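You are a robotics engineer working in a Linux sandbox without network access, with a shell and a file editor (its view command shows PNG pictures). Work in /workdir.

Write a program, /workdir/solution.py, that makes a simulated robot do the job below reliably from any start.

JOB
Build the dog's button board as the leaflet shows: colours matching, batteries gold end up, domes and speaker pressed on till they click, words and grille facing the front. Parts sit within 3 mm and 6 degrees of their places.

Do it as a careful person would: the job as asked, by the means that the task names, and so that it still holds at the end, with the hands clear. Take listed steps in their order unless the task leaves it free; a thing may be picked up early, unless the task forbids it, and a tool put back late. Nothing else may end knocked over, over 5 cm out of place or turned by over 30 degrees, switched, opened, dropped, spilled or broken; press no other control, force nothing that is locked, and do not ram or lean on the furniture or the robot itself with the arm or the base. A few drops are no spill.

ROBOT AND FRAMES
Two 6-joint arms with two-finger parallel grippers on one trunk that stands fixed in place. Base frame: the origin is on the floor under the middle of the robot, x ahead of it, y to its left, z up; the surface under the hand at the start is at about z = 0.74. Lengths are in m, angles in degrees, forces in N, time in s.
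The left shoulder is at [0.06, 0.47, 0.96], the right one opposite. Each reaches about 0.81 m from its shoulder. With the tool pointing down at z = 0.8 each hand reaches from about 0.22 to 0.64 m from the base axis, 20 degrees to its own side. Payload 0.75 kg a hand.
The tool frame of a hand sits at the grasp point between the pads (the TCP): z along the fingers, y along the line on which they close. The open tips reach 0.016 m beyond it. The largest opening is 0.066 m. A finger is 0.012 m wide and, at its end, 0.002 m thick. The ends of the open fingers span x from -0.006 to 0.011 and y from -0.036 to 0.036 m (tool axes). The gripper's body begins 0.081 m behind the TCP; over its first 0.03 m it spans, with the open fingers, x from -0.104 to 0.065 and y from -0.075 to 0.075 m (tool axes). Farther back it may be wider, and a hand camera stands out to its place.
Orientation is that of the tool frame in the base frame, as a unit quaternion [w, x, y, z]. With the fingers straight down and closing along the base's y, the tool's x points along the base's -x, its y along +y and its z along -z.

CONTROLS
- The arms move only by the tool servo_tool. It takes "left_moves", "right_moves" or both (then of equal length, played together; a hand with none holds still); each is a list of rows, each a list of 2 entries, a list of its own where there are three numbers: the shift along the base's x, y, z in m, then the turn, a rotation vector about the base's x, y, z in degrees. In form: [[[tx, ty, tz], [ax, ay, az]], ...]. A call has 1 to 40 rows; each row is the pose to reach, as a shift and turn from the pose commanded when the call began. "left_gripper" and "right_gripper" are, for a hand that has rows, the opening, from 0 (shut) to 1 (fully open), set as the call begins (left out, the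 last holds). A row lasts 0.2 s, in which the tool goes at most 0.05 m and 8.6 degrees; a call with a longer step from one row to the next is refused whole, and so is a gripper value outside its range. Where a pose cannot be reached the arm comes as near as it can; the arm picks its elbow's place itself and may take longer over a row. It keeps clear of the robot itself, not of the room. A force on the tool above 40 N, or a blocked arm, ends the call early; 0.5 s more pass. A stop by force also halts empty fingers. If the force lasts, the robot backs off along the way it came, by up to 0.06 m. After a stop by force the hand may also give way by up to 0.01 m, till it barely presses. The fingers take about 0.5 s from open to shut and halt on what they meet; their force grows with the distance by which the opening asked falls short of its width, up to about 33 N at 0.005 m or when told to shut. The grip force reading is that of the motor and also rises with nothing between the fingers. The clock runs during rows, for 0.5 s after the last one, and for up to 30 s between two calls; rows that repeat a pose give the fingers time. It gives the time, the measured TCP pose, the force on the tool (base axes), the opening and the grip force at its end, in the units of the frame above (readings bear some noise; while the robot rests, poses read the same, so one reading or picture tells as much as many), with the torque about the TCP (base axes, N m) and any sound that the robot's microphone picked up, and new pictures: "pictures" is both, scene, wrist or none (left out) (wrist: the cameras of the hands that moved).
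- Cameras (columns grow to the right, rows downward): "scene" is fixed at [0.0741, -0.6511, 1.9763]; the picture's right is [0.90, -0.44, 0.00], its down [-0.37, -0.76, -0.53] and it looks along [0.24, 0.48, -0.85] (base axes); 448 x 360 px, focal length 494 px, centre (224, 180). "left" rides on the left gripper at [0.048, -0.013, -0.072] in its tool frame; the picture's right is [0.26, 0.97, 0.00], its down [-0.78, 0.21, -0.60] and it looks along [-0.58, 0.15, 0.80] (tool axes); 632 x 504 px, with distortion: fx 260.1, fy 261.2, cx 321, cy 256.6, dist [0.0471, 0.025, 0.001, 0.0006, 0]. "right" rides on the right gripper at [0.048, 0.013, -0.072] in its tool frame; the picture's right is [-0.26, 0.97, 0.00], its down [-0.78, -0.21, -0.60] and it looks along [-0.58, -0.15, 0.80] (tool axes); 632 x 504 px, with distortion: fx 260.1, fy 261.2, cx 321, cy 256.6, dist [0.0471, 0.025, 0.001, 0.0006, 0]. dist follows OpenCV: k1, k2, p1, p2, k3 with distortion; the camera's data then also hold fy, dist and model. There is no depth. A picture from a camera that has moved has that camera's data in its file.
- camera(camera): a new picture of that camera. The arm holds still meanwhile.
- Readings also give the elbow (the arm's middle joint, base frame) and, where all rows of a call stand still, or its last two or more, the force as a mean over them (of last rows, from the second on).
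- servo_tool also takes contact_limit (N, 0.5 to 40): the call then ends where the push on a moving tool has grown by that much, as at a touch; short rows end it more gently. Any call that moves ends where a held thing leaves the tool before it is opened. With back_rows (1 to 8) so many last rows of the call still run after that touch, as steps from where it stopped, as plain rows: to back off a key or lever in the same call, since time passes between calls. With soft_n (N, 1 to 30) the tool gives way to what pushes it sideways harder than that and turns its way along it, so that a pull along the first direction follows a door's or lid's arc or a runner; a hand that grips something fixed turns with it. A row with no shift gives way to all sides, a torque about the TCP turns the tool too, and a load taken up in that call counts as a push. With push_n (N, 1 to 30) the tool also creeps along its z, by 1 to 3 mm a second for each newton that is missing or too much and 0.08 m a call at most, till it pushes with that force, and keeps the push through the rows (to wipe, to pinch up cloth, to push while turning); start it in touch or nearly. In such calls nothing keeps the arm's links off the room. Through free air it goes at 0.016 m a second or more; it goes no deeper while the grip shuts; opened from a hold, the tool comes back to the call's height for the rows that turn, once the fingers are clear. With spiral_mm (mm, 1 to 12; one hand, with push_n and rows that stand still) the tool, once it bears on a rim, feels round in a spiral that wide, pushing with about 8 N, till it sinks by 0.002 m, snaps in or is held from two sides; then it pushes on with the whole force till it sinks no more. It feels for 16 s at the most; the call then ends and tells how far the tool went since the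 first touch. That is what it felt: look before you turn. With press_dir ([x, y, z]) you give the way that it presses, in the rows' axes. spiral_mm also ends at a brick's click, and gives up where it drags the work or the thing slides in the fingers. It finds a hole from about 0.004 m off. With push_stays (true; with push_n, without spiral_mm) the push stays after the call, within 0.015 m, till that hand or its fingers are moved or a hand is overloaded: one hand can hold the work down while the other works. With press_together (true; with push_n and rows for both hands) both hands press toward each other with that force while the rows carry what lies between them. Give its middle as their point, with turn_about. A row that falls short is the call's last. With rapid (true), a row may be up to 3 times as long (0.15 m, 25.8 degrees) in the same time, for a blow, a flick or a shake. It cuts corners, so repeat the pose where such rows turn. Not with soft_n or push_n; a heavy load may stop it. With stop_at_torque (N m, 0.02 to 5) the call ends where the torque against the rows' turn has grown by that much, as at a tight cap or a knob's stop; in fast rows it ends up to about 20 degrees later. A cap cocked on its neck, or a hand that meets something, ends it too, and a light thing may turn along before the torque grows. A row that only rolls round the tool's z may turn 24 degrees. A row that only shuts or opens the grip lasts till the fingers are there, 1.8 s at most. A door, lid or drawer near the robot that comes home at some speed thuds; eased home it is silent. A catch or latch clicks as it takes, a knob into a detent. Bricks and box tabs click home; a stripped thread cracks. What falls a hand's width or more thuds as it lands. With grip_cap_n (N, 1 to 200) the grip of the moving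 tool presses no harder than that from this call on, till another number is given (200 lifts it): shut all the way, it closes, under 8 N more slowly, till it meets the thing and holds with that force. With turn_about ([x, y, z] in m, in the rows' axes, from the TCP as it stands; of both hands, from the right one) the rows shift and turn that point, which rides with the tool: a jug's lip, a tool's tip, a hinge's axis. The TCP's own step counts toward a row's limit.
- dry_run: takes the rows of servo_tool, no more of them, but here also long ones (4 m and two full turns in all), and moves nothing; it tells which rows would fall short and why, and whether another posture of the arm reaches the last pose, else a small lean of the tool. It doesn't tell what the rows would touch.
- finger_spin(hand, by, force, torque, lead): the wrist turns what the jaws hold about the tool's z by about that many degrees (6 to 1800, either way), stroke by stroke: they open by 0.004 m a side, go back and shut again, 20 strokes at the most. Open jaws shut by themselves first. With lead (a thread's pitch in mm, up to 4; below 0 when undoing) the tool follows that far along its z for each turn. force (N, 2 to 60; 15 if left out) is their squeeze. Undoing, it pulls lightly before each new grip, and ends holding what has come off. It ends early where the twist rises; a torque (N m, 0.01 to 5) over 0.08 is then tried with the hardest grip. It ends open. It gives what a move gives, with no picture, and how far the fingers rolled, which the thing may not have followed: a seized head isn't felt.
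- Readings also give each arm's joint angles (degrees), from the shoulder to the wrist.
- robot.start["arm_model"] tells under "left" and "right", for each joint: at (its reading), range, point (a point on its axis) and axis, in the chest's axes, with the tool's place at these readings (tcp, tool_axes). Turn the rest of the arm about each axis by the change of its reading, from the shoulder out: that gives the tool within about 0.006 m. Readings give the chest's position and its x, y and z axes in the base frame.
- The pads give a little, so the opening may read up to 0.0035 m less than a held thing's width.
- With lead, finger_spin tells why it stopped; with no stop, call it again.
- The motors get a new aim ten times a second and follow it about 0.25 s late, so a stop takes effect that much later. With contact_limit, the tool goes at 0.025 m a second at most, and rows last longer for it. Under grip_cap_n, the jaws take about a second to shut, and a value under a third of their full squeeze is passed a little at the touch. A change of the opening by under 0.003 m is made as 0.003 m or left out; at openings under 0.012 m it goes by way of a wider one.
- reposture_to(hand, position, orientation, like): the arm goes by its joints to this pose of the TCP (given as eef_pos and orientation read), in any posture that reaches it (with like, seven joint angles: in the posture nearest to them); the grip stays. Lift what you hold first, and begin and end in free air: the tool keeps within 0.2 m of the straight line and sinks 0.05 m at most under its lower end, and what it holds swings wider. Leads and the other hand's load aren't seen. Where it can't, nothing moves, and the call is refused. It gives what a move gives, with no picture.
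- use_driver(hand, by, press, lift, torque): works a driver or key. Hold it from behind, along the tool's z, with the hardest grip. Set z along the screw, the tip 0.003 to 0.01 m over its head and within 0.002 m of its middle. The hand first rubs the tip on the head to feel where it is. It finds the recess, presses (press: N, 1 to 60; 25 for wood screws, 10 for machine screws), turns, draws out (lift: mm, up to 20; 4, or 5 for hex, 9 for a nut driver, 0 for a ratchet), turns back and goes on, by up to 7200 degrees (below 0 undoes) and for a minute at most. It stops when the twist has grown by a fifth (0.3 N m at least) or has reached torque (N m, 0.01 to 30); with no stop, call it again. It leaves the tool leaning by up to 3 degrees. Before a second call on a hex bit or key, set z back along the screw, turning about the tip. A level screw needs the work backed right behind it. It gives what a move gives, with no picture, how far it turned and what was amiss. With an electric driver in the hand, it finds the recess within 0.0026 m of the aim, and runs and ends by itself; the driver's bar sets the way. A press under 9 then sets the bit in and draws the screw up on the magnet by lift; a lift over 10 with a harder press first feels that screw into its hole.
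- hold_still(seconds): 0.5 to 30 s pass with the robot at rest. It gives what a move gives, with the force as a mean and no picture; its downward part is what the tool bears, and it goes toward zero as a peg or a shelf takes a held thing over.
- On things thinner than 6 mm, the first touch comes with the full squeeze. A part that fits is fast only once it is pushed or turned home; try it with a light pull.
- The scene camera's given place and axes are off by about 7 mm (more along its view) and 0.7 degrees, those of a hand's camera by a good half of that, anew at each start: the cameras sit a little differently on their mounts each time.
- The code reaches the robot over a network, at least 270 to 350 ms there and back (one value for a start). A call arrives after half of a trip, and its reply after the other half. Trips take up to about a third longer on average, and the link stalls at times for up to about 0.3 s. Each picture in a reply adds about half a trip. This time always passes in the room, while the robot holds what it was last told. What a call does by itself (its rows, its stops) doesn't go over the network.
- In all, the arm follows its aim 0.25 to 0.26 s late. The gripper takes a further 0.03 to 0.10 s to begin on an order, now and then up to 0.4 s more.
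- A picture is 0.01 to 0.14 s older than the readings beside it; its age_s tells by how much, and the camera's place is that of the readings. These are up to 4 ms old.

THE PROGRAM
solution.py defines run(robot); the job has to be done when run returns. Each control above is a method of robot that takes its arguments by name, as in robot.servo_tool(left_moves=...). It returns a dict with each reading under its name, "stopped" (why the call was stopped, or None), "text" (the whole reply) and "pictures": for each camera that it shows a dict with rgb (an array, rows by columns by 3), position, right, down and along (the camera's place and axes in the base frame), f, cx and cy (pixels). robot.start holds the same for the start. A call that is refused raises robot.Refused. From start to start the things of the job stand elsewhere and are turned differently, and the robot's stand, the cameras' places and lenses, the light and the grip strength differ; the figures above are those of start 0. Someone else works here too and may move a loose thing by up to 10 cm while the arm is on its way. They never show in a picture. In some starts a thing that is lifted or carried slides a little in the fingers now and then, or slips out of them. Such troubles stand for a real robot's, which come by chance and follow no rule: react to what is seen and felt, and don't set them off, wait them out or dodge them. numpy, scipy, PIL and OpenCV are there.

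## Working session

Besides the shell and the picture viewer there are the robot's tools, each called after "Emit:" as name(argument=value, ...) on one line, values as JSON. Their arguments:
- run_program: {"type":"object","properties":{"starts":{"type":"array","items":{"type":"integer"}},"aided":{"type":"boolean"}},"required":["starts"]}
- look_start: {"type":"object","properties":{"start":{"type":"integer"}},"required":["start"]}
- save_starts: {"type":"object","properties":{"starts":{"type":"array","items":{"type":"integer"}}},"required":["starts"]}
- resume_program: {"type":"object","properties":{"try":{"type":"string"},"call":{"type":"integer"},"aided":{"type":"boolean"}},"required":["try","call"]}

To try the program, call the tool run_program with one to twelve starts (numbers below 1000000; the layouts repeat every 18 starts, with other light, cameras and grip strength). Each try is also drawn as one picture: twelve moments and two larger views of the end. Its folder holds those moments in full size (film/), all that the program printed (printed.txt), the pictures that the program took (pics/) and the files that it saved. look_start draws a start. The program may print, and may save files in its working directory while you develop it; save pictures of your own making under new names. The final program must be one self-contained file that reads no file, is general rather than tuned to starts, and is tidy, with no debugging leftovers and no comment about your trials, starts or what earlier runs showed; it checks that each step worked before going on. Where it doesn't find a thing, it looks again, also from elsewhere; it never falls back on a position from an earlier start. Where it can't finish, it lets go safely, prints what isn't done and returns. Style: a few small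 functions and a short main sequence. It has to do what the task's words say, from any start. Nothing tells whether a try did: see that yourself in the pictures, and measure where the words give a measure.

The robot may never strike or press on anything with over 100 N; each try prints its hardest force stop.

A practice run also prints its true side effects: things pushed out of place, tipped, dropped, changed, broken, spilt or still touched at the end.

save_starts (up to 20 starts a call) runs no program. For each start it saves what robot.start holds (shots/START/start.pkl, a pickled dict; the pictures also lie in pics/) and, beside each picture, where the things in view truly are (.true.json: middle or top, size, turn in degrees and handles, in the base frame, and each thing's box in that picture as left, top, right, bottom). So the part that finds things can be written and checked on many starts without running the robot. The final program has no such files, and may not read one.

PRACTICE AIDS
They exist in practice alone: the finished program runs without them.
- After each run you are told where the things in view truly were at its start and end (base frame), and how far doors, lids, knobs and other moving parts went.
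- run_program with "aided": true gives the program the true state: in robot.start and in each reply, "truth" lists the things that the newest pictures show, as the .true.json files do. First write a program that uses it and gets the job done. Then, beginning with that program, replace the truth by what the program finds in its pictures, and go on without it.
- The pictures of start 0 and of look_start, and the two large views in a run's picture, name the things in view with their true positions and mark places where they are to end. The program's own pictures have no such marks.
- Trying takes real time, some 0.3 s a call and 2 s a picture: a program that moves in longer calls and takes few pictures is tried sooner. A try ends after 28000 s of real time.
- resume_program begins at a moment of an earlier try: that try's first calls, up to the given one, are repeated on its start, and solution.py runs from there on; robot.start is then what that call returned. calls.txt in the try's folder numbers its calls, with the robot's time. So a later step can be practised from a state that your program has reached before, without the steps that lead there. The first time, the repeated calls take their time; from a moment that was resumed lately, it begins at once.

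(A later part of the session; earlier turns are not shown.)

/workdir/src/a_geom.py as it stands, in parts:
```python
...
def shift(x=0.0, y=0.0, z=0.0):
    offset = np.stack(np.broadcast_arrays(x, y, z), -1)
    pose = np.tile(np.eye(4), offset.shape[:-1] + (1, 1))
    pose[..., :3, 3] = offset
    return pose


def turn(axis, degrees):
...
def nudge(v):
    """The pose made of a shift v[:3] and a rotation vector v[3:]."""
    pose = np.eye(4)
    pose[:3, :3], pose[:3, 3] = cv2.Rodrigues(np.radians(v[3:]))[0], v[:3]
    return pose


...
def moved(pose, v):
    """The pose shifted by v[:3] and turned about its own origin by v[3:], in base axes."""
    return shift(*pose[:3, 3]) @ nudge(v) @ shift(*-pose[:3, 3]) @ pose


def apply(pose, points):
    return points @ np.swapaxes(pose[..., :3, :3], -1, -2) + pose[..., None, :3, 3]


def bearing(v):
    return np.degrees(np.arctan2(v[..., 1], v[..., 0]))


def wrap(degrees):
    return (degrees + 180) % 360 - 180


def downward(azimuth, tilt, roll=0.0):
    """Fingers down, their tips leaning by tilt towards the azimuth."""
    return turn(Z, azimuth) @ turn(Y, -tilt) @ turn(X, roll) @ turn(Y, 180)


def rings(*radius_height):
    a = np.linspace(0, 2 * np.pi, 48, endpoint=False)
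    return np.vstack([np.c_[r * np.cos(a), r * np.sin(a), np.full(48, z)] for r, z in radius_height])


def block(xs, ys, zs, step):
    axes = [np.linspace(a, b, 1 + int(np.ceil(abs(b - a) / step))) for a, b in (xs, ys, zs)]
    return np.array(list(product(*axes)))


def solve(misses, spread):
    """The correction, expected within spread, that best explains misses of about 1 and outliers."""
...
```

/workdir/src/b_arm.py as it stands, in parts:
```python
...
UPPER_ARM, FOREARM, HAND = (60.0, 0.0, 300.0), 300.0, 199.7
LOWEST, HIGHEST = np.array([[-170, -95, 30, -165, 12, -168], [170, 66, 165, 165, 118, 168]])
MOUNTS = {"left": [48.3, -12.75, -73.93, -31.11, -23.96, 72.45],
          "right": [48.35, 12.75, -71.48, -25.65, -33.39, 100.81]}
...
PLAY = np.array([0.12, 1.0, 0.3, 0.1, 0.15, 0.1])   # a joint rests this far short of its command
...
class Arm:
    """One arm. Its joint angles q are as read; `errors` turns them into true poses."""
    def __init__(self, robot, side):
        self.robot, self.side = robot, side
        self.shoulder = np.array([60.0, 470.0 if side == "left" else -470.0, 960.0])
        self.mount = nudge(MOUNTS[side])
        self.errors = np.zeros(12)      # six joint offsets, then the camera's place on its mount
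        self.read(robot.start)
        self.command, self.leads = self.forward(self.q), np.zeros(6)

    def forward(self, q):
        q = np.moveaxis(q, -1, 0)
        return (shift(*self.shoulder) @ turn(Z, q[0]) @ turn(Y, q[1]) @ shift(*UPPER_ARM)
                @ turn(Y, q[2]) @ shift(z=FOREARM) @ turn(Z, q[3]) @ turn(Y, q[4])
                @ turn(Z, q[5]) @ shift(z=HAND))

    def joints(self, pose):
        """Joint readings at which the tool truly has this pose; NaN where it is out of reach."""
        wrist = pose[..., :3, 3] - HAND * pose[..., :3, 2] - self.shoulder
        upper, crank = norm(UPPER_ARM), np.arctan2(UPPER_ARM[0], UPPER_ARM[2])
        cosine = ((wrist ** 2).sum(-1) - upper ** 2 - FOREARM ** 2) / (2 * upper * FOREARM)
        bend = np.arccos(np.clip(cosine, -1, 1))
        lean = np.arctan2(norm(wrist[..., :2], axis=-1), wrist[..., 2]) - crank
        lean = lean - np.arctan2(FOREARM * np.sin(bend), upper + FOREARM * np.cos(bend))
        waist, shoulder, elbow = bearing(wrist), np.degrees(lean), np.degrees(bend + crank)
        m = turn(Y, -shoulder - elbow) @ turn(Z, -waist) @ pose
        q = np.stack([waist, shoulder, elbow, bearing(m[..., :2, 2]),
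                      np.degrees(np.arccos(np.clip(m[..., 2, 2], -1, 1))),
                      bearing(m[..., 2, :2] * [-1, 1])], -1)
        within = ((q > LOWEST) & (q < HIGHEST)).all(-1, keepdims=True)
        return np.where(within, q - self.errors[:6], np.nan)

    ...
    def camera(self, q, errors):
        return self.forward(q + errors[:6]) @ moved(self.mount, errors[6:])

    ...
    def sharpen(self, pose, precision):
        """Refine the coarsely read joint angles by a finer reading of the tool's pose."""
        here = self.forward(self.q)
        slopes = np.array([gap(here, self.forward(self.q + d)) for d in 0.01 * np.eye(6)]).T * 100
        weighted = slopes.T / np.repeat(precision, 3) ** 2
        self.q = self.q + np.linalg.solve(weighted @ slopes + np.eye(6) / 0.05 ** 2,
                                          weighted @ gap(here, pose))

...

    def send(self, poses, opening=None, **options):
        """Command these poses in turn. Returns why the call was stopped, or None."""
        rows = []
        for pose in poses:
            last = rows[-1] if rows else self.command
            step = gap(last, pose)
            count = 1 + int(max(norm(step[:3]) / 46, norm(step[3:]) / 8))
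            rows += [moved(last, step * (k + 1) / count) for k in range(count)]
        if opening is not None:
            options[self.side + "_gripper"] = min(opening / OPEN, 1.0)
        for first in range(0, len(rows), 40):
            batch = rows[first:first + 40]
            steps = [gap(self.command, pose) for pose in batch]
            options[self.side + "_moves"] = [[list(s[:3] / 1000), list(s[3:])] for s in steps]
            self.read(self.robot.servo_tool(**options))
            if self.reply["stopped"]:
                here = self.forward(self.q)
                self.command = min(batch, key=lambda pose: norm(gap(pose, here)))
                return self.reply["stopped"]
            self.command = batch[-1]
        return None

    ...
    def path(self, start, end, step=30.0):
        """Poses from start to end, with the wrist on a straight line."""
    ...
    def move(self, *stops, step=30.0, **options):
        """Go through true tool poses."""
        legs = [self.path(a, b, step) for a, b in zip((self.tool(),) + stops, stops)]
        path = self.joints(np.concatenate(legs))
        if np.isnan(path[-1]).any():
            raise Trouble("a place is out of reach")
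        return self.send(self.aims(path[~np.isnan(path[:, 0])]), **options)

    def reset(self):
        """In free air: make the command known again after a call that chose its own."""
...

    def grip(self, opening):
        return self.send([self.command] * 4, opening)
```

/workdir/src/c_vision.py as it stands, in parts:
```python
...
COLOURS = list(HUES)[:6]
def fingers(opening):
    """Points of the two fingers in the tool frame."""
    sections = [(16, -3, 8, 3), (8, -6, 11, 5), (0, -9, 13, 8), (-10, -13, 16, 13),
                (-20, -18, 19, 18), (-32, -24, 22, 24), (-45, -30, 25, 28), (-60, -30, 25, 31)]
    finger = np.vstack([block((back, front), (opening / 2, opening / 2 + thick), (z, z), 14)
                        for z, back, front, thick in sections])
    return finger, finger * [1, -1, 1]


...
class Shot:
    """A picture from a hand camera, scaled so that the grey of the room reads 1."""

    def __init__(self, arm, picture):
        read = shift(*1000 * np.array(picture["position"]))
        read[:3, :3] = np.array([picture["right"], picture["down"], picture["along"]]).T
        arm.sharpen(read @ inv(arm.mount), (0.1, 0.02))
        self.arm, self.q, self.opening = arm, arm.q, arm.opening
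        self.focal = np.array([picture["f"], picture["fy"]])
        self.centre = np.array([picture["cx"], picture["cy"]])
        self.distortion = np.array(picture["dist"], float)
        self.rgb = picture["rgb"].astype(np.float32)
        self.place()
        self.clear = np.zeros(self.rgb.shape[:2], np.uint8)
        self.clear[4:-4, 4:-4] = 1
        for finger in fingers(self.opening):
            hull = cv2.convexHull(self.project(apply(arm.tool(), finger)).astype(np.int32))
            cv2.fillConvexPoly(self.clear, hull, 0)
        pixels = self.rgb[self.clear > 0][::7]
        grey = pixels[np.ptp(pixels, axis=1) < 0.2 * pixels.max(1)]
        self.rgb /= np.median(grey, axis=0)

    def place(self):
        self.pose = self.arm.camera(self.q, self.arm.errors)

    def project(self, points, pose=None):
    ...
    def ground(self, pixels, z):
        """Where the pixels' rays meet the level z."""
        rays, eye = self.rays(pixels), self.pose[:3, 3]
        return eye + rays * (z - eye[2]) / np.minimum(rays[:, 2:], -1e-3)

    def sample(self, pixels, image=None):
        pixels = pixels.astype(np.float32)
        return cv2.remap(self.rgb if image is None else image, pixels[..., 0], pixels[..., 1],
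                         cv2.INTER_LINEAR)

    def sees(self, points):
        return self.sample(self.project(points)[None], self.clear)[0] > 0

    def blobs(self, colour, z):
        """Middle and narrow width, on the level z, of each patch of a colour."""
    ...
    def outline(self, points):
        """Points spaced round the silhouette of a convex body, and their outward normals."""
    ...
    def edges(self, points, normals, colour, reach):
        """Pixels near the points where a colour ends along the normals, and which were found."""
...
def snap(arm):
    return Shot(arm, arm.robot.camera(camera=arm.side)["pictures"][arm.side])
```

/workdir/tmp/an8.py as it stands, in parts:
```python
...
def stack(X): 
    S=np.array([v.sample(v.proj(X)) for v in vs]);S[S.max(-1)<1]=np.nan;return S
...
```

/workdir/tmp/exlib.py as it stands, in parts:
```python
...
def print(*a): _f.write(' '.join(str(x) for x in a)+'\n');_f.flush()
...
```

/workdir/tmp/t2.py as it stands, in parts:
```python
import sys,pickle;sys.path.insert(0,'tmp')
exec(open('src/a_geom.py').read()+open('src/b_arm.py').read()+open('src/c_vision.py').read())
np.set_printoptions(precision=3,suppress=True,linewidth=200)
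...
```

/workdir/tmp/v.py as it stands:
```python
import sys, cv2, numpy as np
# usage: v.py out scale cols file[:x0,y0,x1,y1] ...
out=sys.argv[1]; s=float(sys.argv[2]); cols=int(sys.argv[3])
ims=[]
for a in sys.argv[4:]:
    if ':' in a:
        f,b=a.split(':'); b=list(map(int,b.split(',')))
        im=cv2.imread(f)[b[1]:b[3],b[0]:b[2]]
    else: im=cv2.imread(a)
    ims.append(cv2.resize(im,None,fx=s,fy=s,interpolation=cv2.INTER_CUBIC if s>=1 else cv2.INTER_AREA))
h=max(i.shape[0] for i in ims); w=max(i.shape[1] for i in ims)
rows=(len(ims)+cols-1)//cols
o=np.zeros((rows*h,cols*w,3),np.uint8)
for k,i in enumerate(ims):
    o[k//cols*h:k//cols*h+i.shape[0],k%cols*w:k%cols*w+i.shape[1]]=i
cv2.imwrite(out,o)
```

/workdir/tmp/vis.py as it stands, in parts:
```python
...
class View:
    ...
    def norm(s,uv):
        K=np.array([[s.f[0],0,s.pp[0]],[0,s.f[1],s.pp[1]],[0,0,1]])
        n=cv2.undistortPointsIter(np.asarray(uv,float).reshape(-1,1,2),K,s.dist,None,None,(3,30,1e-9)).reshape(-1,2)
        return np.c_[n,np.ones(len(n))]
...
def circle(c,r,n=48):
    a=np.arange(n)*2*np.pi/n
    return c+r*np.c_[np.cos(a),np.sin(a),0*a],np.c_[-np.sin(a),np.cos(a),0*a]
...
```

```bash
cd /workdir && python3 - <<'E'
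import re
s=open('src/b_arm.py').read()
a=s.index('MOUNTS = ');b=s.index('PLAY = ')
s=s[:a]+s[b:]
s=s.replace("        self.mount = nudge(MOUNTS[side])\n","        self.mounts = []                # the camera's pose on the hand, as each picture gives it\n")
a=s.index('    def joints(self, pose):');b=s.index('    def send(self')
s=s[:a]+'''    def inverse(self, pose):
        wrist = pose[..., :3, 3] - HAND * pose[..., :3, 2] - self.shoulder
        upper, crank = norm(UPPER_ARM), np.arctan2(UPPER_ARM[0], UPPER_ARM[2])
        cosine = ((wrist ** 2).sum(-1) - upper ** 2 - FOREARM ** 2) / (2 * upper * FOREARM)
        bend = np.arccos(np.clip(cosine, -1, 1))
        lean = np.arctan2(norm(wrist[..., :2], axis=-1), wrist[..., 2]) - crank
        lean = lean - np.arctan2(FOREARM * np.sin(bend), upper + FOREARM * np.cos(bend))
        waist, shoulder, elbow = bearing(wrist), np.degrees(lean), np.degrees(bend + crank)
        m = turn(Y, -shoulder - elbow) @ turn(Z, -waist) @ pose
        return np.stack([waist, shoulder, elbow, bearing(m[..., :2, 2]),
                         np.degrees(np.arccos(np.clip(m[..., 2, 2], -1, 1))),
                         bearing(m[..., 2, :2] * [-1, 1])], -1)

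    def joints(self, pose):
        """Joint readings at which the tool truly has this pose; NaN where it is out of reach."""
        q = self.inverse(pose) - self.errors[:6]
        return np.where(((q > LOWEST) & (q < HIGHEST)).all(-1, keepdims=True), q, np.nan)

    def tool(self, q=None):
        return self.forward((self.q if q is None else q) + self.errors[:6])

    def lens(self):
        """The camera's true pose in the tool frame."""
        return moved(nudge(np.mean(self.mounts, 0)), self.errors[6:])

    def heading(self, point):
        return bearing(point[..., :2] - self.shoulder[:2])

    def read(self, reply):
        side = self.side
        pose = shift(*1000 * np.array(reply[side + "_eef_pos"]))
        pose[:3, :3] = Rotation.from_quat(np.roll(reply[side + "_orientation"], -1)).as_matrix()
        self.q, self.reply = self.inverse(pose), reply
        self.opening = 1000 * reply[side + "_opening"]
        self.force = np.array(reply[side + "_force"])

'''+s[b:]
s=s.replace('''    def grip(self, opening):
        return self.send([self.command] * 4, opening)
''','''    def rest(self, rows=1, **options):
        """Stand still, with the command drawn back into the joints' play so that they don't creep."""
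        q = self.inverse(self.command) - PLAY * self.leads * 0.6
        self.leads = self.leads * 0.4
        return self.send([self.forward(q)] * rows, **options)
''')
open('src/b_arm.py','w').write(s)
s=open('src/c_vision.py').read()
s=s.replace('''    def __init__(self, arm, picture):
        read =''','''    def __init__(self, arm):
        picture = arm.reply["pictures"][arm.side]
        read =''')
s=s.replace('''        arm.sharpen(read @ inv(arm.mount), (0.1, 0.02))
        self.arm, self.q, self.opening = arm, arm.q, arm.opening
''','''        self.arm, self.q, self.mount = arm, arm.q, inv(arm.forward(arm.q)) @ read
        arm.mounts.append(gap(np.eye(4), self.mount))
''')
s=s.replace("        self.place()\n        self.clear","        self.pose = self.placed(arm.errors)\n        self.clear").replace("fingers(self.opening)","fingers(arm.opening)")
s=s.replace('''    def place(self):
        self.pose = self.arm.camera(self.q, self.arm.errors)
''','''    def placed(self, errors):
        """The camera's true pose, given the arm's errors."""
        return self.arm.forward(self.q + errors[:6]) @ moved(self.mount, errors[6:])
''')
s=s.replace('''    return Shot(arm, arm.robot.camera(camera=arm.side)["pictures"][arm.side])''','''    arm.rest(pictures="wrist")
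    return Shot(arm)''')
s=s.replace("(-60, -30, 25, 31)]","(-60, -30, 25, 42)]")
open('src/c_vision.py','w').write(s)
E
cat > src/d_board.py <<'E'
# ---------------------------------------------------------------- the board

TABLE, BOARD_TOP, SOCKET_FLOOR = 740.0, 758.0, 751.0
SOCKETS = np.array([[x, y, SOCKET_FLOOR - TABLE] for x in (18.0, -60.0) for y in (78.0, 0.0, -78.0)])
DISC = rings((22.1, 0))


def discs(shot):
    """Colour and middle of each patch that is sized like a socket's disc and has a dark rim."""
    found = []
    for colour in COLOURS:
        for middle, narrow, wide in shot.blobs(colour, SOCKET_FLOOR):
            rim = shot.sample(shot.project(middle + rings((33, 7)))[None])[0]
            if 32 < narrow and wide < 54 and np.mean(rim.max(1) < 0.75) > 0.8:
                found.append((colour, middle))
    return found


def spot_board(shot):
    """The board's pose and its sockets' colours, if the picture shows all six."""
    found = discs(shot)
    middles = np.array([middle for _, middle in found])
    for right, left in product(middles, repeat=2):
        yaw = wrap(bearing(left - right) - 90)
        if abs(norm(left - right) - 156) > 20 or abs(yaw) > 45:
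            continue
        board = shift(*(left + right) / 2) @ turn(Z, yaw) @ shift(*-SOCKETS[1])
        distance = norm(apply(board, SOCKETS)[:, None] - middles, axis=2)
        colours = [found[k][0] for k in distance.argmin(1)]
        if distance.min(1).max() < 16 and len(set(colours)) == 6:
            return board, dict(zip(colours, SOCKETS))
    return None


def disc_pixel(shot, colour, middle):
    """The exact pixel of a disc's middle, or None if too little of its edge shows."""
    for reach in (5, 2):
        points, normals = shot.outline(middle + DISC)
        pixels, found = shot.edges(points, normals, colour, reach)
        sight = shot.pose[:3, 3] - points
        at_rim = points + sight * (BOARD_TOP - SOCKET_FLOOR) / sight[:, 2:] - middle
        found &= (norm(at_rim[:, :2], axis=1) < 26.5) & shot.sees(points)
        if found.sum() < 34:
            return None
        middle = middle + solve(
            lambda v: ((shot.project(points + v) - pixels) * normals).sum(1)[found] / 0.4, [5, 5, 0])
    return shot.project(middle)


def calibrate(arms, shots, board, sockets):
    """Find the arms' errors and the board's pose that make all pictures of the discs agree."""
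    for window in (40, 8):
        seen = []
        for shot in shots:
            pairs = [(sockets[colour], disc_pixel(shot, colour, middle)) for colour, middle in discs(shot)
                     if norm(middle - apply(board, sockets[colour])[0]) < window]
            pairs = [pair for pair in pairs if pair[1] is not None]
            if pairs:
                seen.append((shot, *map(np.array, zip(*pairs))))

        def misses(v):
            errors, pose = dict(zip(arms, (v[6:18], v[18:]))), moved(board, v[:6])
            return np.concatenate([shot.project(apply(pose, points), shot.placed(errors[shot.arm])) - pixels
                                   for shot, points, pixels in seen]).ravel() / (window / 12)

        v = solve(misses, [20, 20, 0.3, 0, 0, 5] + 2 * [0.7, 0.5, 0.4, 2.5, 2, 3, 4, 4, 4, 0.3, 0.3, 0.3])
        board = moved(board, v[:6])
        arms[0].errors, arms[1].errors = v[6:18], v[18:]
        for shot in shots:
            shot.pose = shot.placed(shot.arm.errors)
    return board


E
cat > src/dev_log.py <<'E'
import pickle as _pickle, time as _time
_f = open('dbg.txt', 'w')
np.set_printoptions(precision=1, suppress=True, linewidth=220)
def dbg(*a): _f.write(' '.join(str(x) for x in a) + '\n'); _f.flush()
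LOG = []
class Spy:
    def __init__(s, robot): s.r = robot; s.start = robot.start; s.Refused = robot.Refused; LOG.append(('start', {}, robot.start))
    def __getattr__(s, n):
        def f(**kw):
            o = getattr(s.r, n)(**kw); LOG.append((n, kw, o)); return o
        return f
def dump(extra=None): _pickle.dump((LOG, extra), open('log.pkl', 'wb'))
E
cat > src/x1.py <<'E'
def hand(opening):
    return np.vstack([*fingers(opening), block((-35, 20), (-75, 75), (-73, -97), 15),
                      block((38, 65), (-26, 26), (-70, -95), 14), block((-104, -60), (-22, 22), (-88, -135), 15),
                      block((-38, 38), (-38, 38), (-100, -230), 26)])
def safe(board, T):
    P = apply(inv(board) @ T, hand(66))
    over = (P[:, 0] - 118) - P[:, 2] * np.tan(np.radians(32))
    return not ((abs(P[:, 1]) < 250) & (over > -35)).any() and P[:, 2].min() > 95
def view(arm, board, target, dist, az, tilt, ray):
    for extra in range(0, 41, 5):
        R = downward(arm.heading(target) + az, tilt + extra)
        d = R[:3, :3] @ np.array([-np.sin(np.radians(ray)), 0, np.cos(np.radians(ray))])
        T = shift(*(target - dist * d)) @ R @ shift(-48, 0, 72)
        if not np.isnan(arm.joints(T)[0]) and safe(board, T) and T[0, 3] > 180: return T
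def park(arm): arm.move(shift(330, arm.shoulder[1], 1030) @ downward(0, 0), step=40)
def run(robot):
    robot = Spy(robot)
    arms = [Arm(robot, s) for s in ('left', 'right')]
    M = []
    for a in arms: a.reset()
    park(arms[1]); L = arms[0]
    shots = []
    for x, y in ((340, 130), (280, 130), (380, 130), (340, 50)):
        L.move(shift(x, y, 990) @ downward(-15, 0)); shots.append(snap(L)); got = spot_board(shots[-1]); dbg('board', x, y, got)
        if got: break
    board, sockets = got
    c = apply(board, np.array([-21., 0, 11]))[0]
    for a in arms:
        sg = 1 if a.side == 'left' else -1
        V = [(c, 250, 0, 0, 38), (c, 260, 50, -5, 38), (c, 300, 85, 0, 30), (c, 240, 40, 20, 36), (c, 230, 0, 25, 3), (c, 280, 0, -20, 40), (c, 250, -35, 15, 3), (c, 250, -50, 0, 36), (c, 300, -40, 25, 36), (c, 220, 30, 10, 3), (c, 260, 130, -20, 3), (c, 260, -100, -15, 3)]
        for dx, dy, az in ((-150, 120, 0), (-120, 300, 0), (50, 230, 0), (120, 380, 0), (100, 380, 60), (-20, 300, -60)):
            V.append((apply(board, np.array([dx, sg * dy, 0.]))[0], 300, az, -5, 8))
        for t, dist, az, tilt, ray in V:
            T = view(a, board, t, dist, sg * az, tilt, ray)
            if T is None: dbg('no view', a.side, dist, az, tilt); continue
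            P = a.path(a.tool(), T)
            if not all(safe(board, p) for p in P[::2]) or np.isnan(a.joints(P)).any():
                a.move(shift(330, sg * 200, 1000) @ downward(a.heading(np.array([330, sg * 200])), 0))
                if not all(safe(board, p) for p in a.path(a.tool(), T)): dbg('no path'); continue
            a.move(T); M.append((a.side, a.joints(T), a.q, a.inverse(a.command), a.leads)); shots.append(snap(a))
            dbg(a.side, T[:3, 3], gap(T, a.tool()), a.reply['stopped'])
        a.move(shift(330, sg * 200, 1000) @ downward(a.heading(np.array([330, sg * 200])), 0)); park(a)
    t0 = _time.time(); board = calibrate(arms, shots, board, sockets)
    dbg(_time.time() - t0, gap(np.eye(4), board), arms[0].errors, arms[1].errors)
    dump(M)
E
cat > build.sh <<'E'
#!/bin/bash
# ./build.sh            -> the plain program;   ./build.sh a b ... -> with src/a.py src/b.py appended
cd /workdir; cat src/[a-h]_*.py > solution.py
for f in "$@"; do cat src/$f.py >> solution.py; done
python3 -m py_compile solution.py
E
chmod +x build.sh; ./build.sh dev_log x1
```

```text
(no output)
```

Emit:
run_program(starts=[0,7], aided=true)

```text
start 0: the program crashed; ended at 16 s after 11 calls; force stops 0; side effects: none; picture: runs/008_start0/film.png
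truly, at the start (base frame, m): button board middle [0.52, -0.01, 0.749], turned -90.0 degrees; red button base middle [0.528, 0.161, 0.75], turned -83.0 degrees; short battery middle [0.423, 0.262, 0.753], turned 5.0 degrees; yellow button base middle [0.413, 0.175, 0.75], turned -7.0 degrees; short battery middle [0.322, 0.044, 0.753], turned -102.0 degrees; blue button base middle [0.66, 0.317, 0.75], turned -119.0 degrees; short battery middle [0.464, 0.242, 0.753], turned -163.0 degrees; green button base middle [0.536, 0.253, 0.75], turned -150.0 degrees; short battery middle [0.342, 0.262, 0.753], turned -103.0 degrees; orange button base middle [0.384, 0.379, 0.75], turned 113.0 degrees; short battery middle [0.47, 0.168, 0.753], turned -21.0 degrees; purple button base middle [0.561, 0.341, 0.75], turned -2.0 degrees; short battery middle [0.365, -0.192, 0.753], turned 132.0 degrees; red dome middle [0.428, -0.309, 0.751], turned -78.0 degrees; yellow dome middle [0.632, -0.312, 0.751], turned -115.0 degrees; blue dome middle [0.428, -0.189, 0.751], turned -79.0 degrees
truly, at the end (base frame, m): button board middle [0.52, -0.01, 0.749], turned -90.0 degrees; red button base middle [0.528, 0.161, 0.75], turned -83.0 degrees; short battery middle [0.423, 0.262, 0.753], turned 5.0 degrees; yellow button base middle [0.413, 0.175, 0.75], turned -7.0 degrees; short battery middle [0.322, 0.044, 0.753], turned -102.0 degrees; blue button base middle [0.66, 0.317, 0.75], turned -119.0 degrees; short battery middle [0.464, 0.242, 0.753], turned -163.0 degrees; green button base middle [0.536, 0.253, 0.75], turned -150.0 degrees; short battery middle [0.342, 0.262, 0.753], turned -103.0 degrees; orange button base middle [0.384, 0.379, 0.75], turned 113.0 degrees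; short battery middle [0.47, 0.168, 0.753], turned -21.0 degrees; purple button base middle [0.561, 0.341, 0.75], turned -2.0 degrees; short battery middle [0.365, -0.192, 0.753], turned 132.0 degrees; red dome middle [0.428, -0.309, 0.751], turned -78.0 degrees; yellow dome middle [0.632, -0.312, 0.751], turned -115.0 degrees; blue dome middle [0.428, -0.189, 0.751], turned -79.0 degrees
Traceback (most recent call last):
  File "solution.py", line 461, in run
    board, sockets = got
    ^^^^^^^^^^^^^^
TypeError: cannot unpack non-iterable NoneType object

start 7: the program ran to its end; ended at 141 s after 63 calls; force stops 0; side effects: none; picture: runs/008_start7/film.png
truly, at the start (base frame, m): button board middle [0.52, 0.14, 0.749], turned -90.0 degrees; red button base middle [0.565, 0.33, 0.75], turned -47.0 degrees; short battery middle [0.347, 0.183, 0.757], turned -24.0 degrees; yellow button base middle [0.546, 0.431, 0.75], turned -88.0 degrees; short battery middle [0.391, 0.084, 0.753], turned -166.0 degrees; blue button base middle [0.703, 0.424, 0.75], turned -151.0 degrees; short battery middle [0.372, 0.322, 0.753], turned 6.0 degrees; green button base middle [0.357, 0.38, 0.75], turned -111.0 degrees; short battery middle [0.393, 0.153, 0.748], turned 87.0 degrees; orange button base middle [0.385, 0.48, 0.75], turned -173.0 degrees; short battery middle [0.321, 0.09, 0.753], turned 179.0 degrees; purple button base middle [0.456, 0.324, 0.75], turned -33.0 degrees; short battery middle [0.306, 0.014, 0.753], turned 6.0 degrees; red dome middle [0.424, -0.134, 0.751], turned -63.0 degrees; yellow dome middle [0.616, -0.143, 0.751], turned -133.0 degrees; blue dome middle [0.415, -0.053, 0.751], turned -89.0 degrees
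truly, at the end (base frame, m): button board middle [0.52, 0.14, 0.749], turned -90.0 degrees; red button base middle [0.565, 0.33, 0.75], turned -47.0 degrees; short battery middle [0.347, 0.183, 0.757], turned -24.0 degrees; yellow button base middle [0.546, 0.431, 0.75], turned -88.0 degrees; short battery middle [0.391, 0.084, 0.753], turned -166.0 degrees; blue button base middle [0.703, 0.424, 0.75], turned -151.0 degrees; short battery middle [0.372, 0.322, 0.753], turned 6.0 degrees; green button base middle [0.357, 0.38, 0.75], turned -111.0 degrees; short battery middle [0.393, 0.153, 0.748], turned 87.0 degrees; orange button base middle [0.385, 0.48, 0.75], turned -173.0 degrees; short battery middle [0.321, 0.09, 0.753], turned 179.0 degrees; purple button base middle [0.456, 0.324, 0.75], turned -33.0 degrees; short battery middle [0.306, 0.014, 0.753], turned 6.0 degrees; red dome middle [0.424, -0.134, 0.751], turned -63.0 degrees; yellow dome middle [0.616, -0.143, 0.751], turned -133.0 degrees; blue dome middle [0.415, -0.053, 0.751], turned -89.0 degrees
```

```bash
cd /workdir && cat runs/008_start0/dbg.txt | cut -c1-200; tail -n 3 runs/008_start7/dbg.txt
```

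```text
board 340 130 None
board 280 130 None
board 380 130 None
board 340 50 None
right [ 575.7 -219.1  959. ] [-1.  -0.5 -2.8 -0.2  0.5  0. ] None
right [ 495.3 -144.7  963.7] [-0.4 -0.2 -2.8 -0.3  0.4 -0. ] None
10.668980598449707 [518.7 138.8 740.    0.    0.   -0.2] [-0.5  0.2 -0.1  0.8 -0.1 -1.7  2.   1.3  2.2 -0.4  0.2 -0. ] [ 0.9  0.2 -0.2 -3.5  0.8  2.3 -2.6  2.6 -0.7 -0.  -0.   0. ]
```

```bash
cd /workdir && python3 tmp/v.py tmp/a.png 0.7 4 $(ls runs/008_start0/pics/*left.png | tail -4) $(ls runs/008_start7/pics/*left.png | sed -n '2,9p'); cat runs/008_start7/dbg.txt | cut -c1-120
```

```text
board 340 130 (array([[  1. ,   0. ,   0. , 520.4],
       [ -0. ,   1. ,   0. , 129.3],
       [  0. ,   0. ,   1. , 740. ],
       [  0. ,   0. ,   0. ,   1. ]]), {'red': array([18., 78., 11.]), 'yellow': array([18.,  0., 11.]), 'blue': array([
left [415.7 194.4 876. ] [-0.6  0.8 -4.1  0.3  0.4 -0.2] None
left [401.6 108.3 893.1] [-1.5  1.9 -3.1  0.4  0.3  0. ] None
left [430.2  54.7 938.8] [-0.6  1.3 -4.1  0.2  0.2 -0.2] None
no view left 240 40 20
left [472.5 150.4 909.1] [-1.2  0.9 -3.4  0.3  0.4 -0.1] None
left [439.9 175.7 930. ] [-1.2  1.3 -2.5  0.3  0.3 -0.1] None
left [495.8 141.3 931.6] [-2.1  1.4 -7.4  0.7  0.5  0.1] None
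left [495.6 228.4 881.3] [-1.5  1.8 -1.7  0.2  0.5  0. ] None
no view left 300 -40 25
left [509.6 128.2 902.8] [-1.2  0.7 -2.8  0.2  0.2 -0.2] None
left [495.7 226.  915.6] [-2.1  0.2 -3.   0.3  0.2 -0. ] None
left [438.9  74.6 923.3] [-0.7  0.8  0.2  0.   0.2  0.1] None
left [392.8 236.  963.7] [-0.7  0.3 -2.8  0.3  0.2 -0.1] None
left [429.2 427.6 963.7] [-1.2  0.7 -1.4 -0.   0.4 -0.2] None
left [578.9 357.5 965.1] [-1.9  1.5 -3.5  0.2  0.6  0.1] None
left [631.  507.2 964.8] [-2.5 -1.8 -2.2 -0.1  0.6  0.1] None
left [618.4 496.3 964.8] [-1.7  0.2 -7.9 -0.2  1.  -0.1] None
left [514.4 406.1 963.7] [-1.8  1.6 -3.8  0.2  0.6  0.3] None
right [424.9  27.9 855.7] [-1.1 -0.8 -5.3 -0.5  0.3  0.3] None
no view right 260 50 -5
no view right 300 85 0
no view right 240 40 20
right [463.4  80.4 900.8] [-3.7 -3.  -5.6 -0.5  0.6  0.2] None
right [414.4  13.5 881.4] [-0.4 -0.5 -3.5 -0.4  0.2 -0.2] None
right [497.5  42.1 909.5] [-1.3 -0.3  0.2 -0.2  0.2  0.3] None
no view right 250 -50 0
no view right 300 -40 25
right [438.1 102.6 887.6] [-0.   0.1  4.9  0.1  0.  -0. ] None
no view right 260 130 -20
no view right 260 -100 -15
right [362.   -0.4 964.8] [-0.5 -1.6 -5.6 -0.5  0.4 -0.2] None
right [ 416.6 -152.2  963.7] [-1.8  0.2 -3.8 -0.4  0.5  0.1] None
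right [ 541.4 -120.5  962.7] [ 1.3 -0.8 -7.4 -0.6  0.8 -0.1] None
right [ 605.7 -263.5  962.7] [ 0.2  1.2 -7.2 -0.2  0.6  0.1] None
right [ 575.7 -219.1  959. ] [-1.  -0.5 -2.8 -0.2  0.5  0. ] None
right [ 495.3 -144.7  963.7] [-0.4 -0.2 -2.8 -0.3  0.4 -0. ] None
10.668980598449707 [518.7 138.8 740.    0.    0.   -0.2] [-0.5  0.2 -0.1  0.8 -0.1 -1.7  2.   1.3  2.2 -0.4  0.2 -0. ] [
```

View /workdir/tmp/a.png

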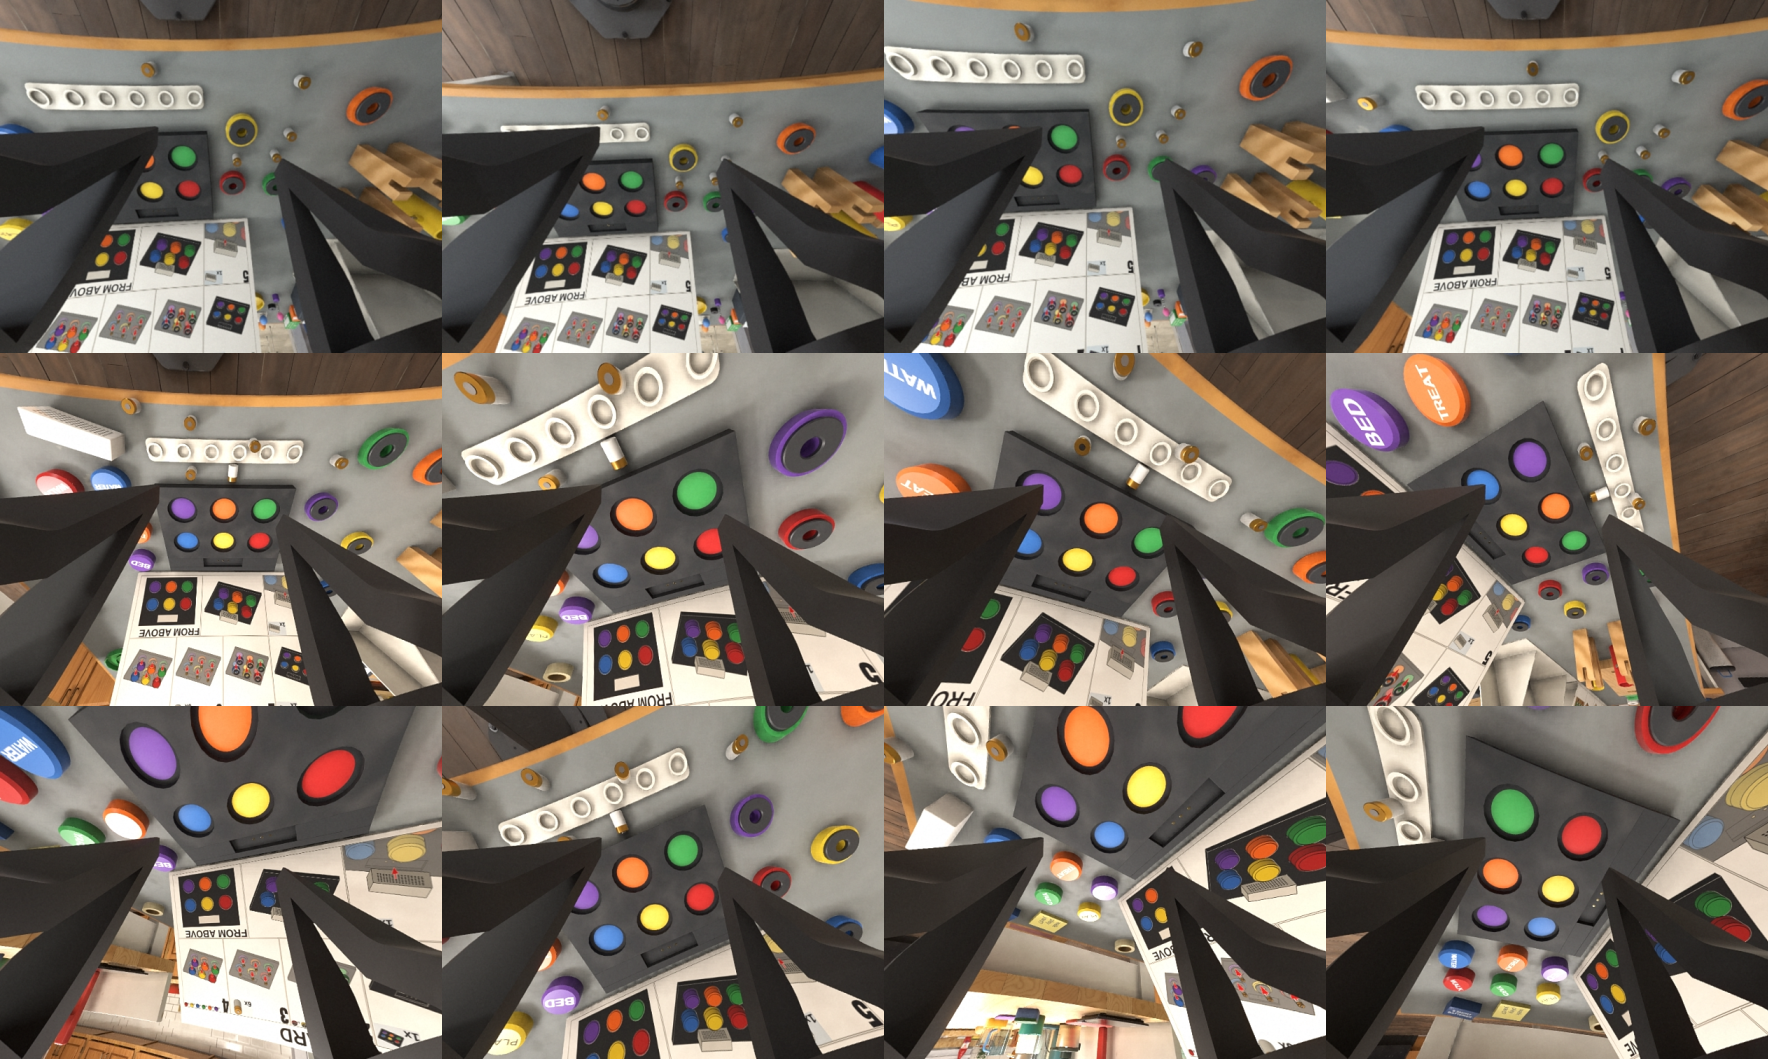

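```bash
cd /workdir && cat > tmp/off.py <<'E'
import sys,pickle,glob,time
exec(''.join(open(f).read() for f in sorted(glob.glob('src/[a-h]_*.py'))))
np.set_printoptions(precision=1,suppress=True,linewidth=200)
class Fake: pass
def load(run):
    LOG,extra=pickle.load(open(glob.glob(f'runs/{run}*/log.pkl')[0],'rb'))
    r=Fake();r.start=LOG[0][2];arms=[Arm(r,s) for s in('left','right')];shots=[]
    for k,(n,kw,o) in enumerate(LOG[1:]):
        for a in arms:
            if a.side in o.get('pictures',{}) and a.side+'_moves' in kw:
                a.read(o);s=Shot(a);s.k=k+1;s.truth=o.get('truth');s.opening=a.opening;shots.append(s)
    return LOG,extra,arms,shots
def show(s,scale=110): return np.clip(s.rgb*scale,0,255).astype(np.uint8)[:,:,::-1].copy()
def dots(im,px,col,f=1):
    for u in np.reshape(px,(-1,2)): cv2.circle(im,tuple(((u+.5)*f*16-8).astype(int)),12,col,-1,cv2.LINE_AA,4)
def sheet(ims,cols,name='tmp/a.png',f=1):
    h=max(i.shape[0] for i in ims);w=max(i.shape[1] for i in ims);o=np.zeros(((len(ims)+cols-1)//cols*h,cols*w,3),np.uint8)
    for k,i in enumerate(ims): o[k//cols*h:k//cols*h+i.shape[0],k%cols*w:k%cols*w+i.shape[1]]=i
    cv2.imwrite(name,cv2.resize(o,None,fx=f,fy=f,interpolation=cv2.INTER_AREA) if f!=1 else o)
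E
cat > tmp/t3.py <<'E'
exec(open('tmp/off.py').read())
LOG,M,arms,shots=load('008_start7')
board,sockets=spot_board(shots[0])
t=time.time();board=calibrate(arms,shots,board,sockets);print(time.time()-t,gap(np.eye(4),board))
for s in shots:
    out=[]
    for c,m in discs(s):
        P=apply(board,sockets[c])[0]
        if norm(m-P)<10:
            u=disc_pixel(s,c,m)
            if u is not None: out.append(np.r_[u-s.project(P),(s.ground(u,751)[0]-P)[:2]])
    print(s.arm.side,s.q.round(),len(out),*( [np.mean(out,0),np.std(out,0)] if out else []))
E
python3 tmp/t3.py
```

```text
10.980271577835083 [518.7 138.8 740.    0.    0.   -0.2]
left [-50.  16.  82.  -0.  82. -35.] 6 [-0.1 -0.1 -0.1 -0.1] [0.1 0.3 0.6 0.1]
left [-38.  25.  91.  -0.  64.   0.] 4 [0.1 0.2 0.3 0. ] [0.1 0.4 0.5 0.2]
left [-45.  34.  72.  -4.  77. -56.] 4 [0.1 0.  0.1 0.1] [0.1 0.2 0.3 0.1]
left [-48.  45.  43.  -0.  92. -95.] 5 [-0.   0.1  0.   0.1] [0.1 0.  0.1 0. ]
left [-38.  22.  94.  -0.  40.   0.] 1 [-0.   0.2  0.1 -0. ] [0. 0. 0. 0.]
left [-38.  43.  51.   0. 106.   0.] 5 [ 0.  -0.1 -0.1  0. ] [0.1 0.1 0.  0.2]
left [-34.  32.  70. -10.  67.  42.] 0
left [-29.  33.  76.  -0.  71.  59.] 3 [-0.  -0.2 -0.   0.1] [0.1 0.1 0.1 0. ]
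left [-39.  40.  60.   6.  72. -33.] 2 [-0.3 -0.2 -0.1 -0.3] [0.2 0.  0.  0.1]
left [ -22.   26.   84.  -20.   63. -106.] 4 [-0.  0.  0. -0.] [0.  0.1 0.  0.1]
left [-52.  43.  51.  15.  87.  85.] 2 [ 0.1  0.1  0.  -0.1] [0.2 0.  0.1 0.1]
left [-35.  15.  90.   0.  81.  -0.] 5 [0.1 0.1 0.2 0.1] [0.1 0.2 0.3 0.3]
left [-6.  8. 99. -0. 78.  0.] 1 [-0.3 -0.   0.1 -0.3] [0. 0. 0. 0.]
left [-12.  38.  52.   0.  91.   0.] 1 [-0.1  0.3  0.2 -0.2] [0. 0. 0. 0.]
left [ 4. 46. 38. -0. 92. -0.] 0
left [  1.  45.  41.   4.  93. -62.] 0
left [-10.  23.  77.   4.  83.  55.] 1 [-0.  -0.1 -0.1  0.1] [0. 0. 0. 0.]
right [54. 57. 38.  0. 76. -0.] 3 [-0.2 -0.   0.1 -0.1] [0.1 0.  0.  0. ]
right [54. 50. 49.  0. 47. -0.] 1 [ 0.1 -0.1 -0.1  0.1] [0. 0. 0. 0.]
right [54. 56. 34. -0. 86.  0.] 3 [-0.1 -0.   0.  -0.1] [0.1 0.  0.1 0. ]
right [ 41.  55.  39.  33.  61. -57.] 2 [-0.2 -0.2  0.1 -0.2] [0.6 0.  0.5 0.2]
right [ 63.  57.  39. -30.  55.  51.] 2 [0.1 0.2 0.3 0.1] [0.1 0.1 0.1 0.2]
right [57. 41. 47.  0. 88.  0.] 6 [ 0.  -0.2 -0.3 -0.2] [0.1 0.1 0.2 0.1]
right [42. 29. 68.  0. 89.  0.] 0
right [36. 50. 32. -0. 89. -0.] 1 [-0.4  0.3  0.3 -0.1] [0. 0. 0. 0.]
right [21. 44. 42.  0. 84.  0.] 0
right [ 31.  45.  41. -14.  89.  69.] 0
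right [ 38.  45.  38.  -4.  99. -57.] 4 [ 0.1 -0.  -0.1 -0. ] [0.1 0.2 0.2 0.5]
```

```bash
cd /workdir && cat > tmp/t4.py <<'E'
exec(open('tmp/off.py').read())
np.set_printoptions(precision=2)
LOG,M,arms,shots=load('008_start7')
board,sockets=spot_board(shots[0])
board=calibrate(arms,shots,board,sockets)
seen=[]
for s in shots:
    P=[sockets[c] for c,m in discs(s) if norm(m-apply(board,sockets[c])[0])<8 and disc_pixel(s,c,m) is not None]
    if P: seen.append((s,np.array(P)))
sp=np.array([20, 20, 0.3, 1e-3,1e-3, 5] + 2 * [0.7, 0.5, 0.4, 2.5, 2, 3, 4, 4, 4, 0.3, 0.3, 0.3])
def E(v): return dict(zip(arms,(arms[0].errors+v[6:18],arms[1].errors+v[18:])))
def f(v): return np.concatenate([s.project(apply(moved(board,v[:6]),P),s.placed(E(v)[s.arm])) for s,P in seen]).ravel()
J=np.array([(f(d)-f(0*d))/1e-3 for d in np.eye(30)*1e-3]).T
C=inv(J.T@J/0.3**2+np.diag(1/sp**2));print(np.sqrt(np.diag(C)))
for a in arms:
  for c,so in sockets.items():
    P=apply(board,so)[0]+[0,0,15]
    for t in (0,15,30):
      for az in (0,40):
        T=shift(*P)@downward(a.heading(P)+az,t);q=a.joints(T)
        if np.isnan(q[0]):continue
        loc=inv(a.lens())[:,3]
        def g(v):
            e=E(v)[a];Tt=inv(moved(board,v[:6]))@a.forward(q+e[:6]);return np.r_[(Tt@moved(nudge(np.mean(a.mounts,0)),e[6:])@loc)[:3],Tt[:3,3]]
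        G=np.array([(g(d)-g(0*d))/1e-3 for d in np.eye(30)*1e-3]).T
        if c in('blue','green'):print(a.side,c,t,az,np.sqrt(np.diag(G@C@G.T)))
E
python3 tmp/t4.py
```

```text
[0.32 0.41 0.28 0.   0.   0.06 0.05 0.07 0.07 0.04 0.06 0.3  0.23 0.37 0.32 0.06 0.06 0.3  0.05 0.1  0.18 0.05 0.12 0.3  0.43 0.73 0.32 0.09 0.06 0.3 ]
left blue 15 0 [0.21 0.18 0.26 0.19 0.14 0.38]
left blue 15 40 [0.23 0.19 0.25 0.18 0.14 0.38]
left blue 30 0 [0.24 0.18 0.3  0.22 0.18 0.4 ]
left blue 30 40 [0.28 0.19 0.28 0.22 0.18 0.37]
left green 0 0 [0.18 0.19 0.18 0.14 0.13 0.29]
left green 0 40 [0.19 0.2  0.18 0.14 0.13 0.29]
left green 15 0 [0.19 0.19 0.22 0.17 0.16 0.3 ]
left green 15 40 [0.2  0.19 0.21 0.18 0.15 0.29]
left green 30 40 [0.28 0.21 0.21 0.27 0.19 0.26]
```

```bash
cd /workdir && cat > tmp/t5.py <<'E'
exec(open('tmp/off.py').read())
import json
ims=[]
for s in (1,2,7,4):
    p=pickle.load(open(f'shots/{s}/start.pkl','rb'))['pictures']['scene']
    R=np.array([p['right'],p['down'],p['along']]).T;c=np.array(p['position'])*1000
    im=cv2.resize((255*(p['rgb'][:,:,::-1]/255)**.6).astype(np.uint8),None,fx=2,fy=2,interpolation=cv2.INTER_CUBIC)
    def pr(P): Y=(P-c)@R;return (Y[:,:2]/Y[:,2:]*p['f']+[p['cx'],p['cy']])
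    for x,col in ((100,(0,255,0)),(150,(0,0,255)),(200,(255,0,0))):
        dots(im,pr(np.c_[np.full(29,x),np.linspace(-700,700,29),np.full(29,830.)]),col,2)
    ims.append(im)
sheet(ims,2)
E
python3 tmp/t5.py
```

```text
(no output)
```

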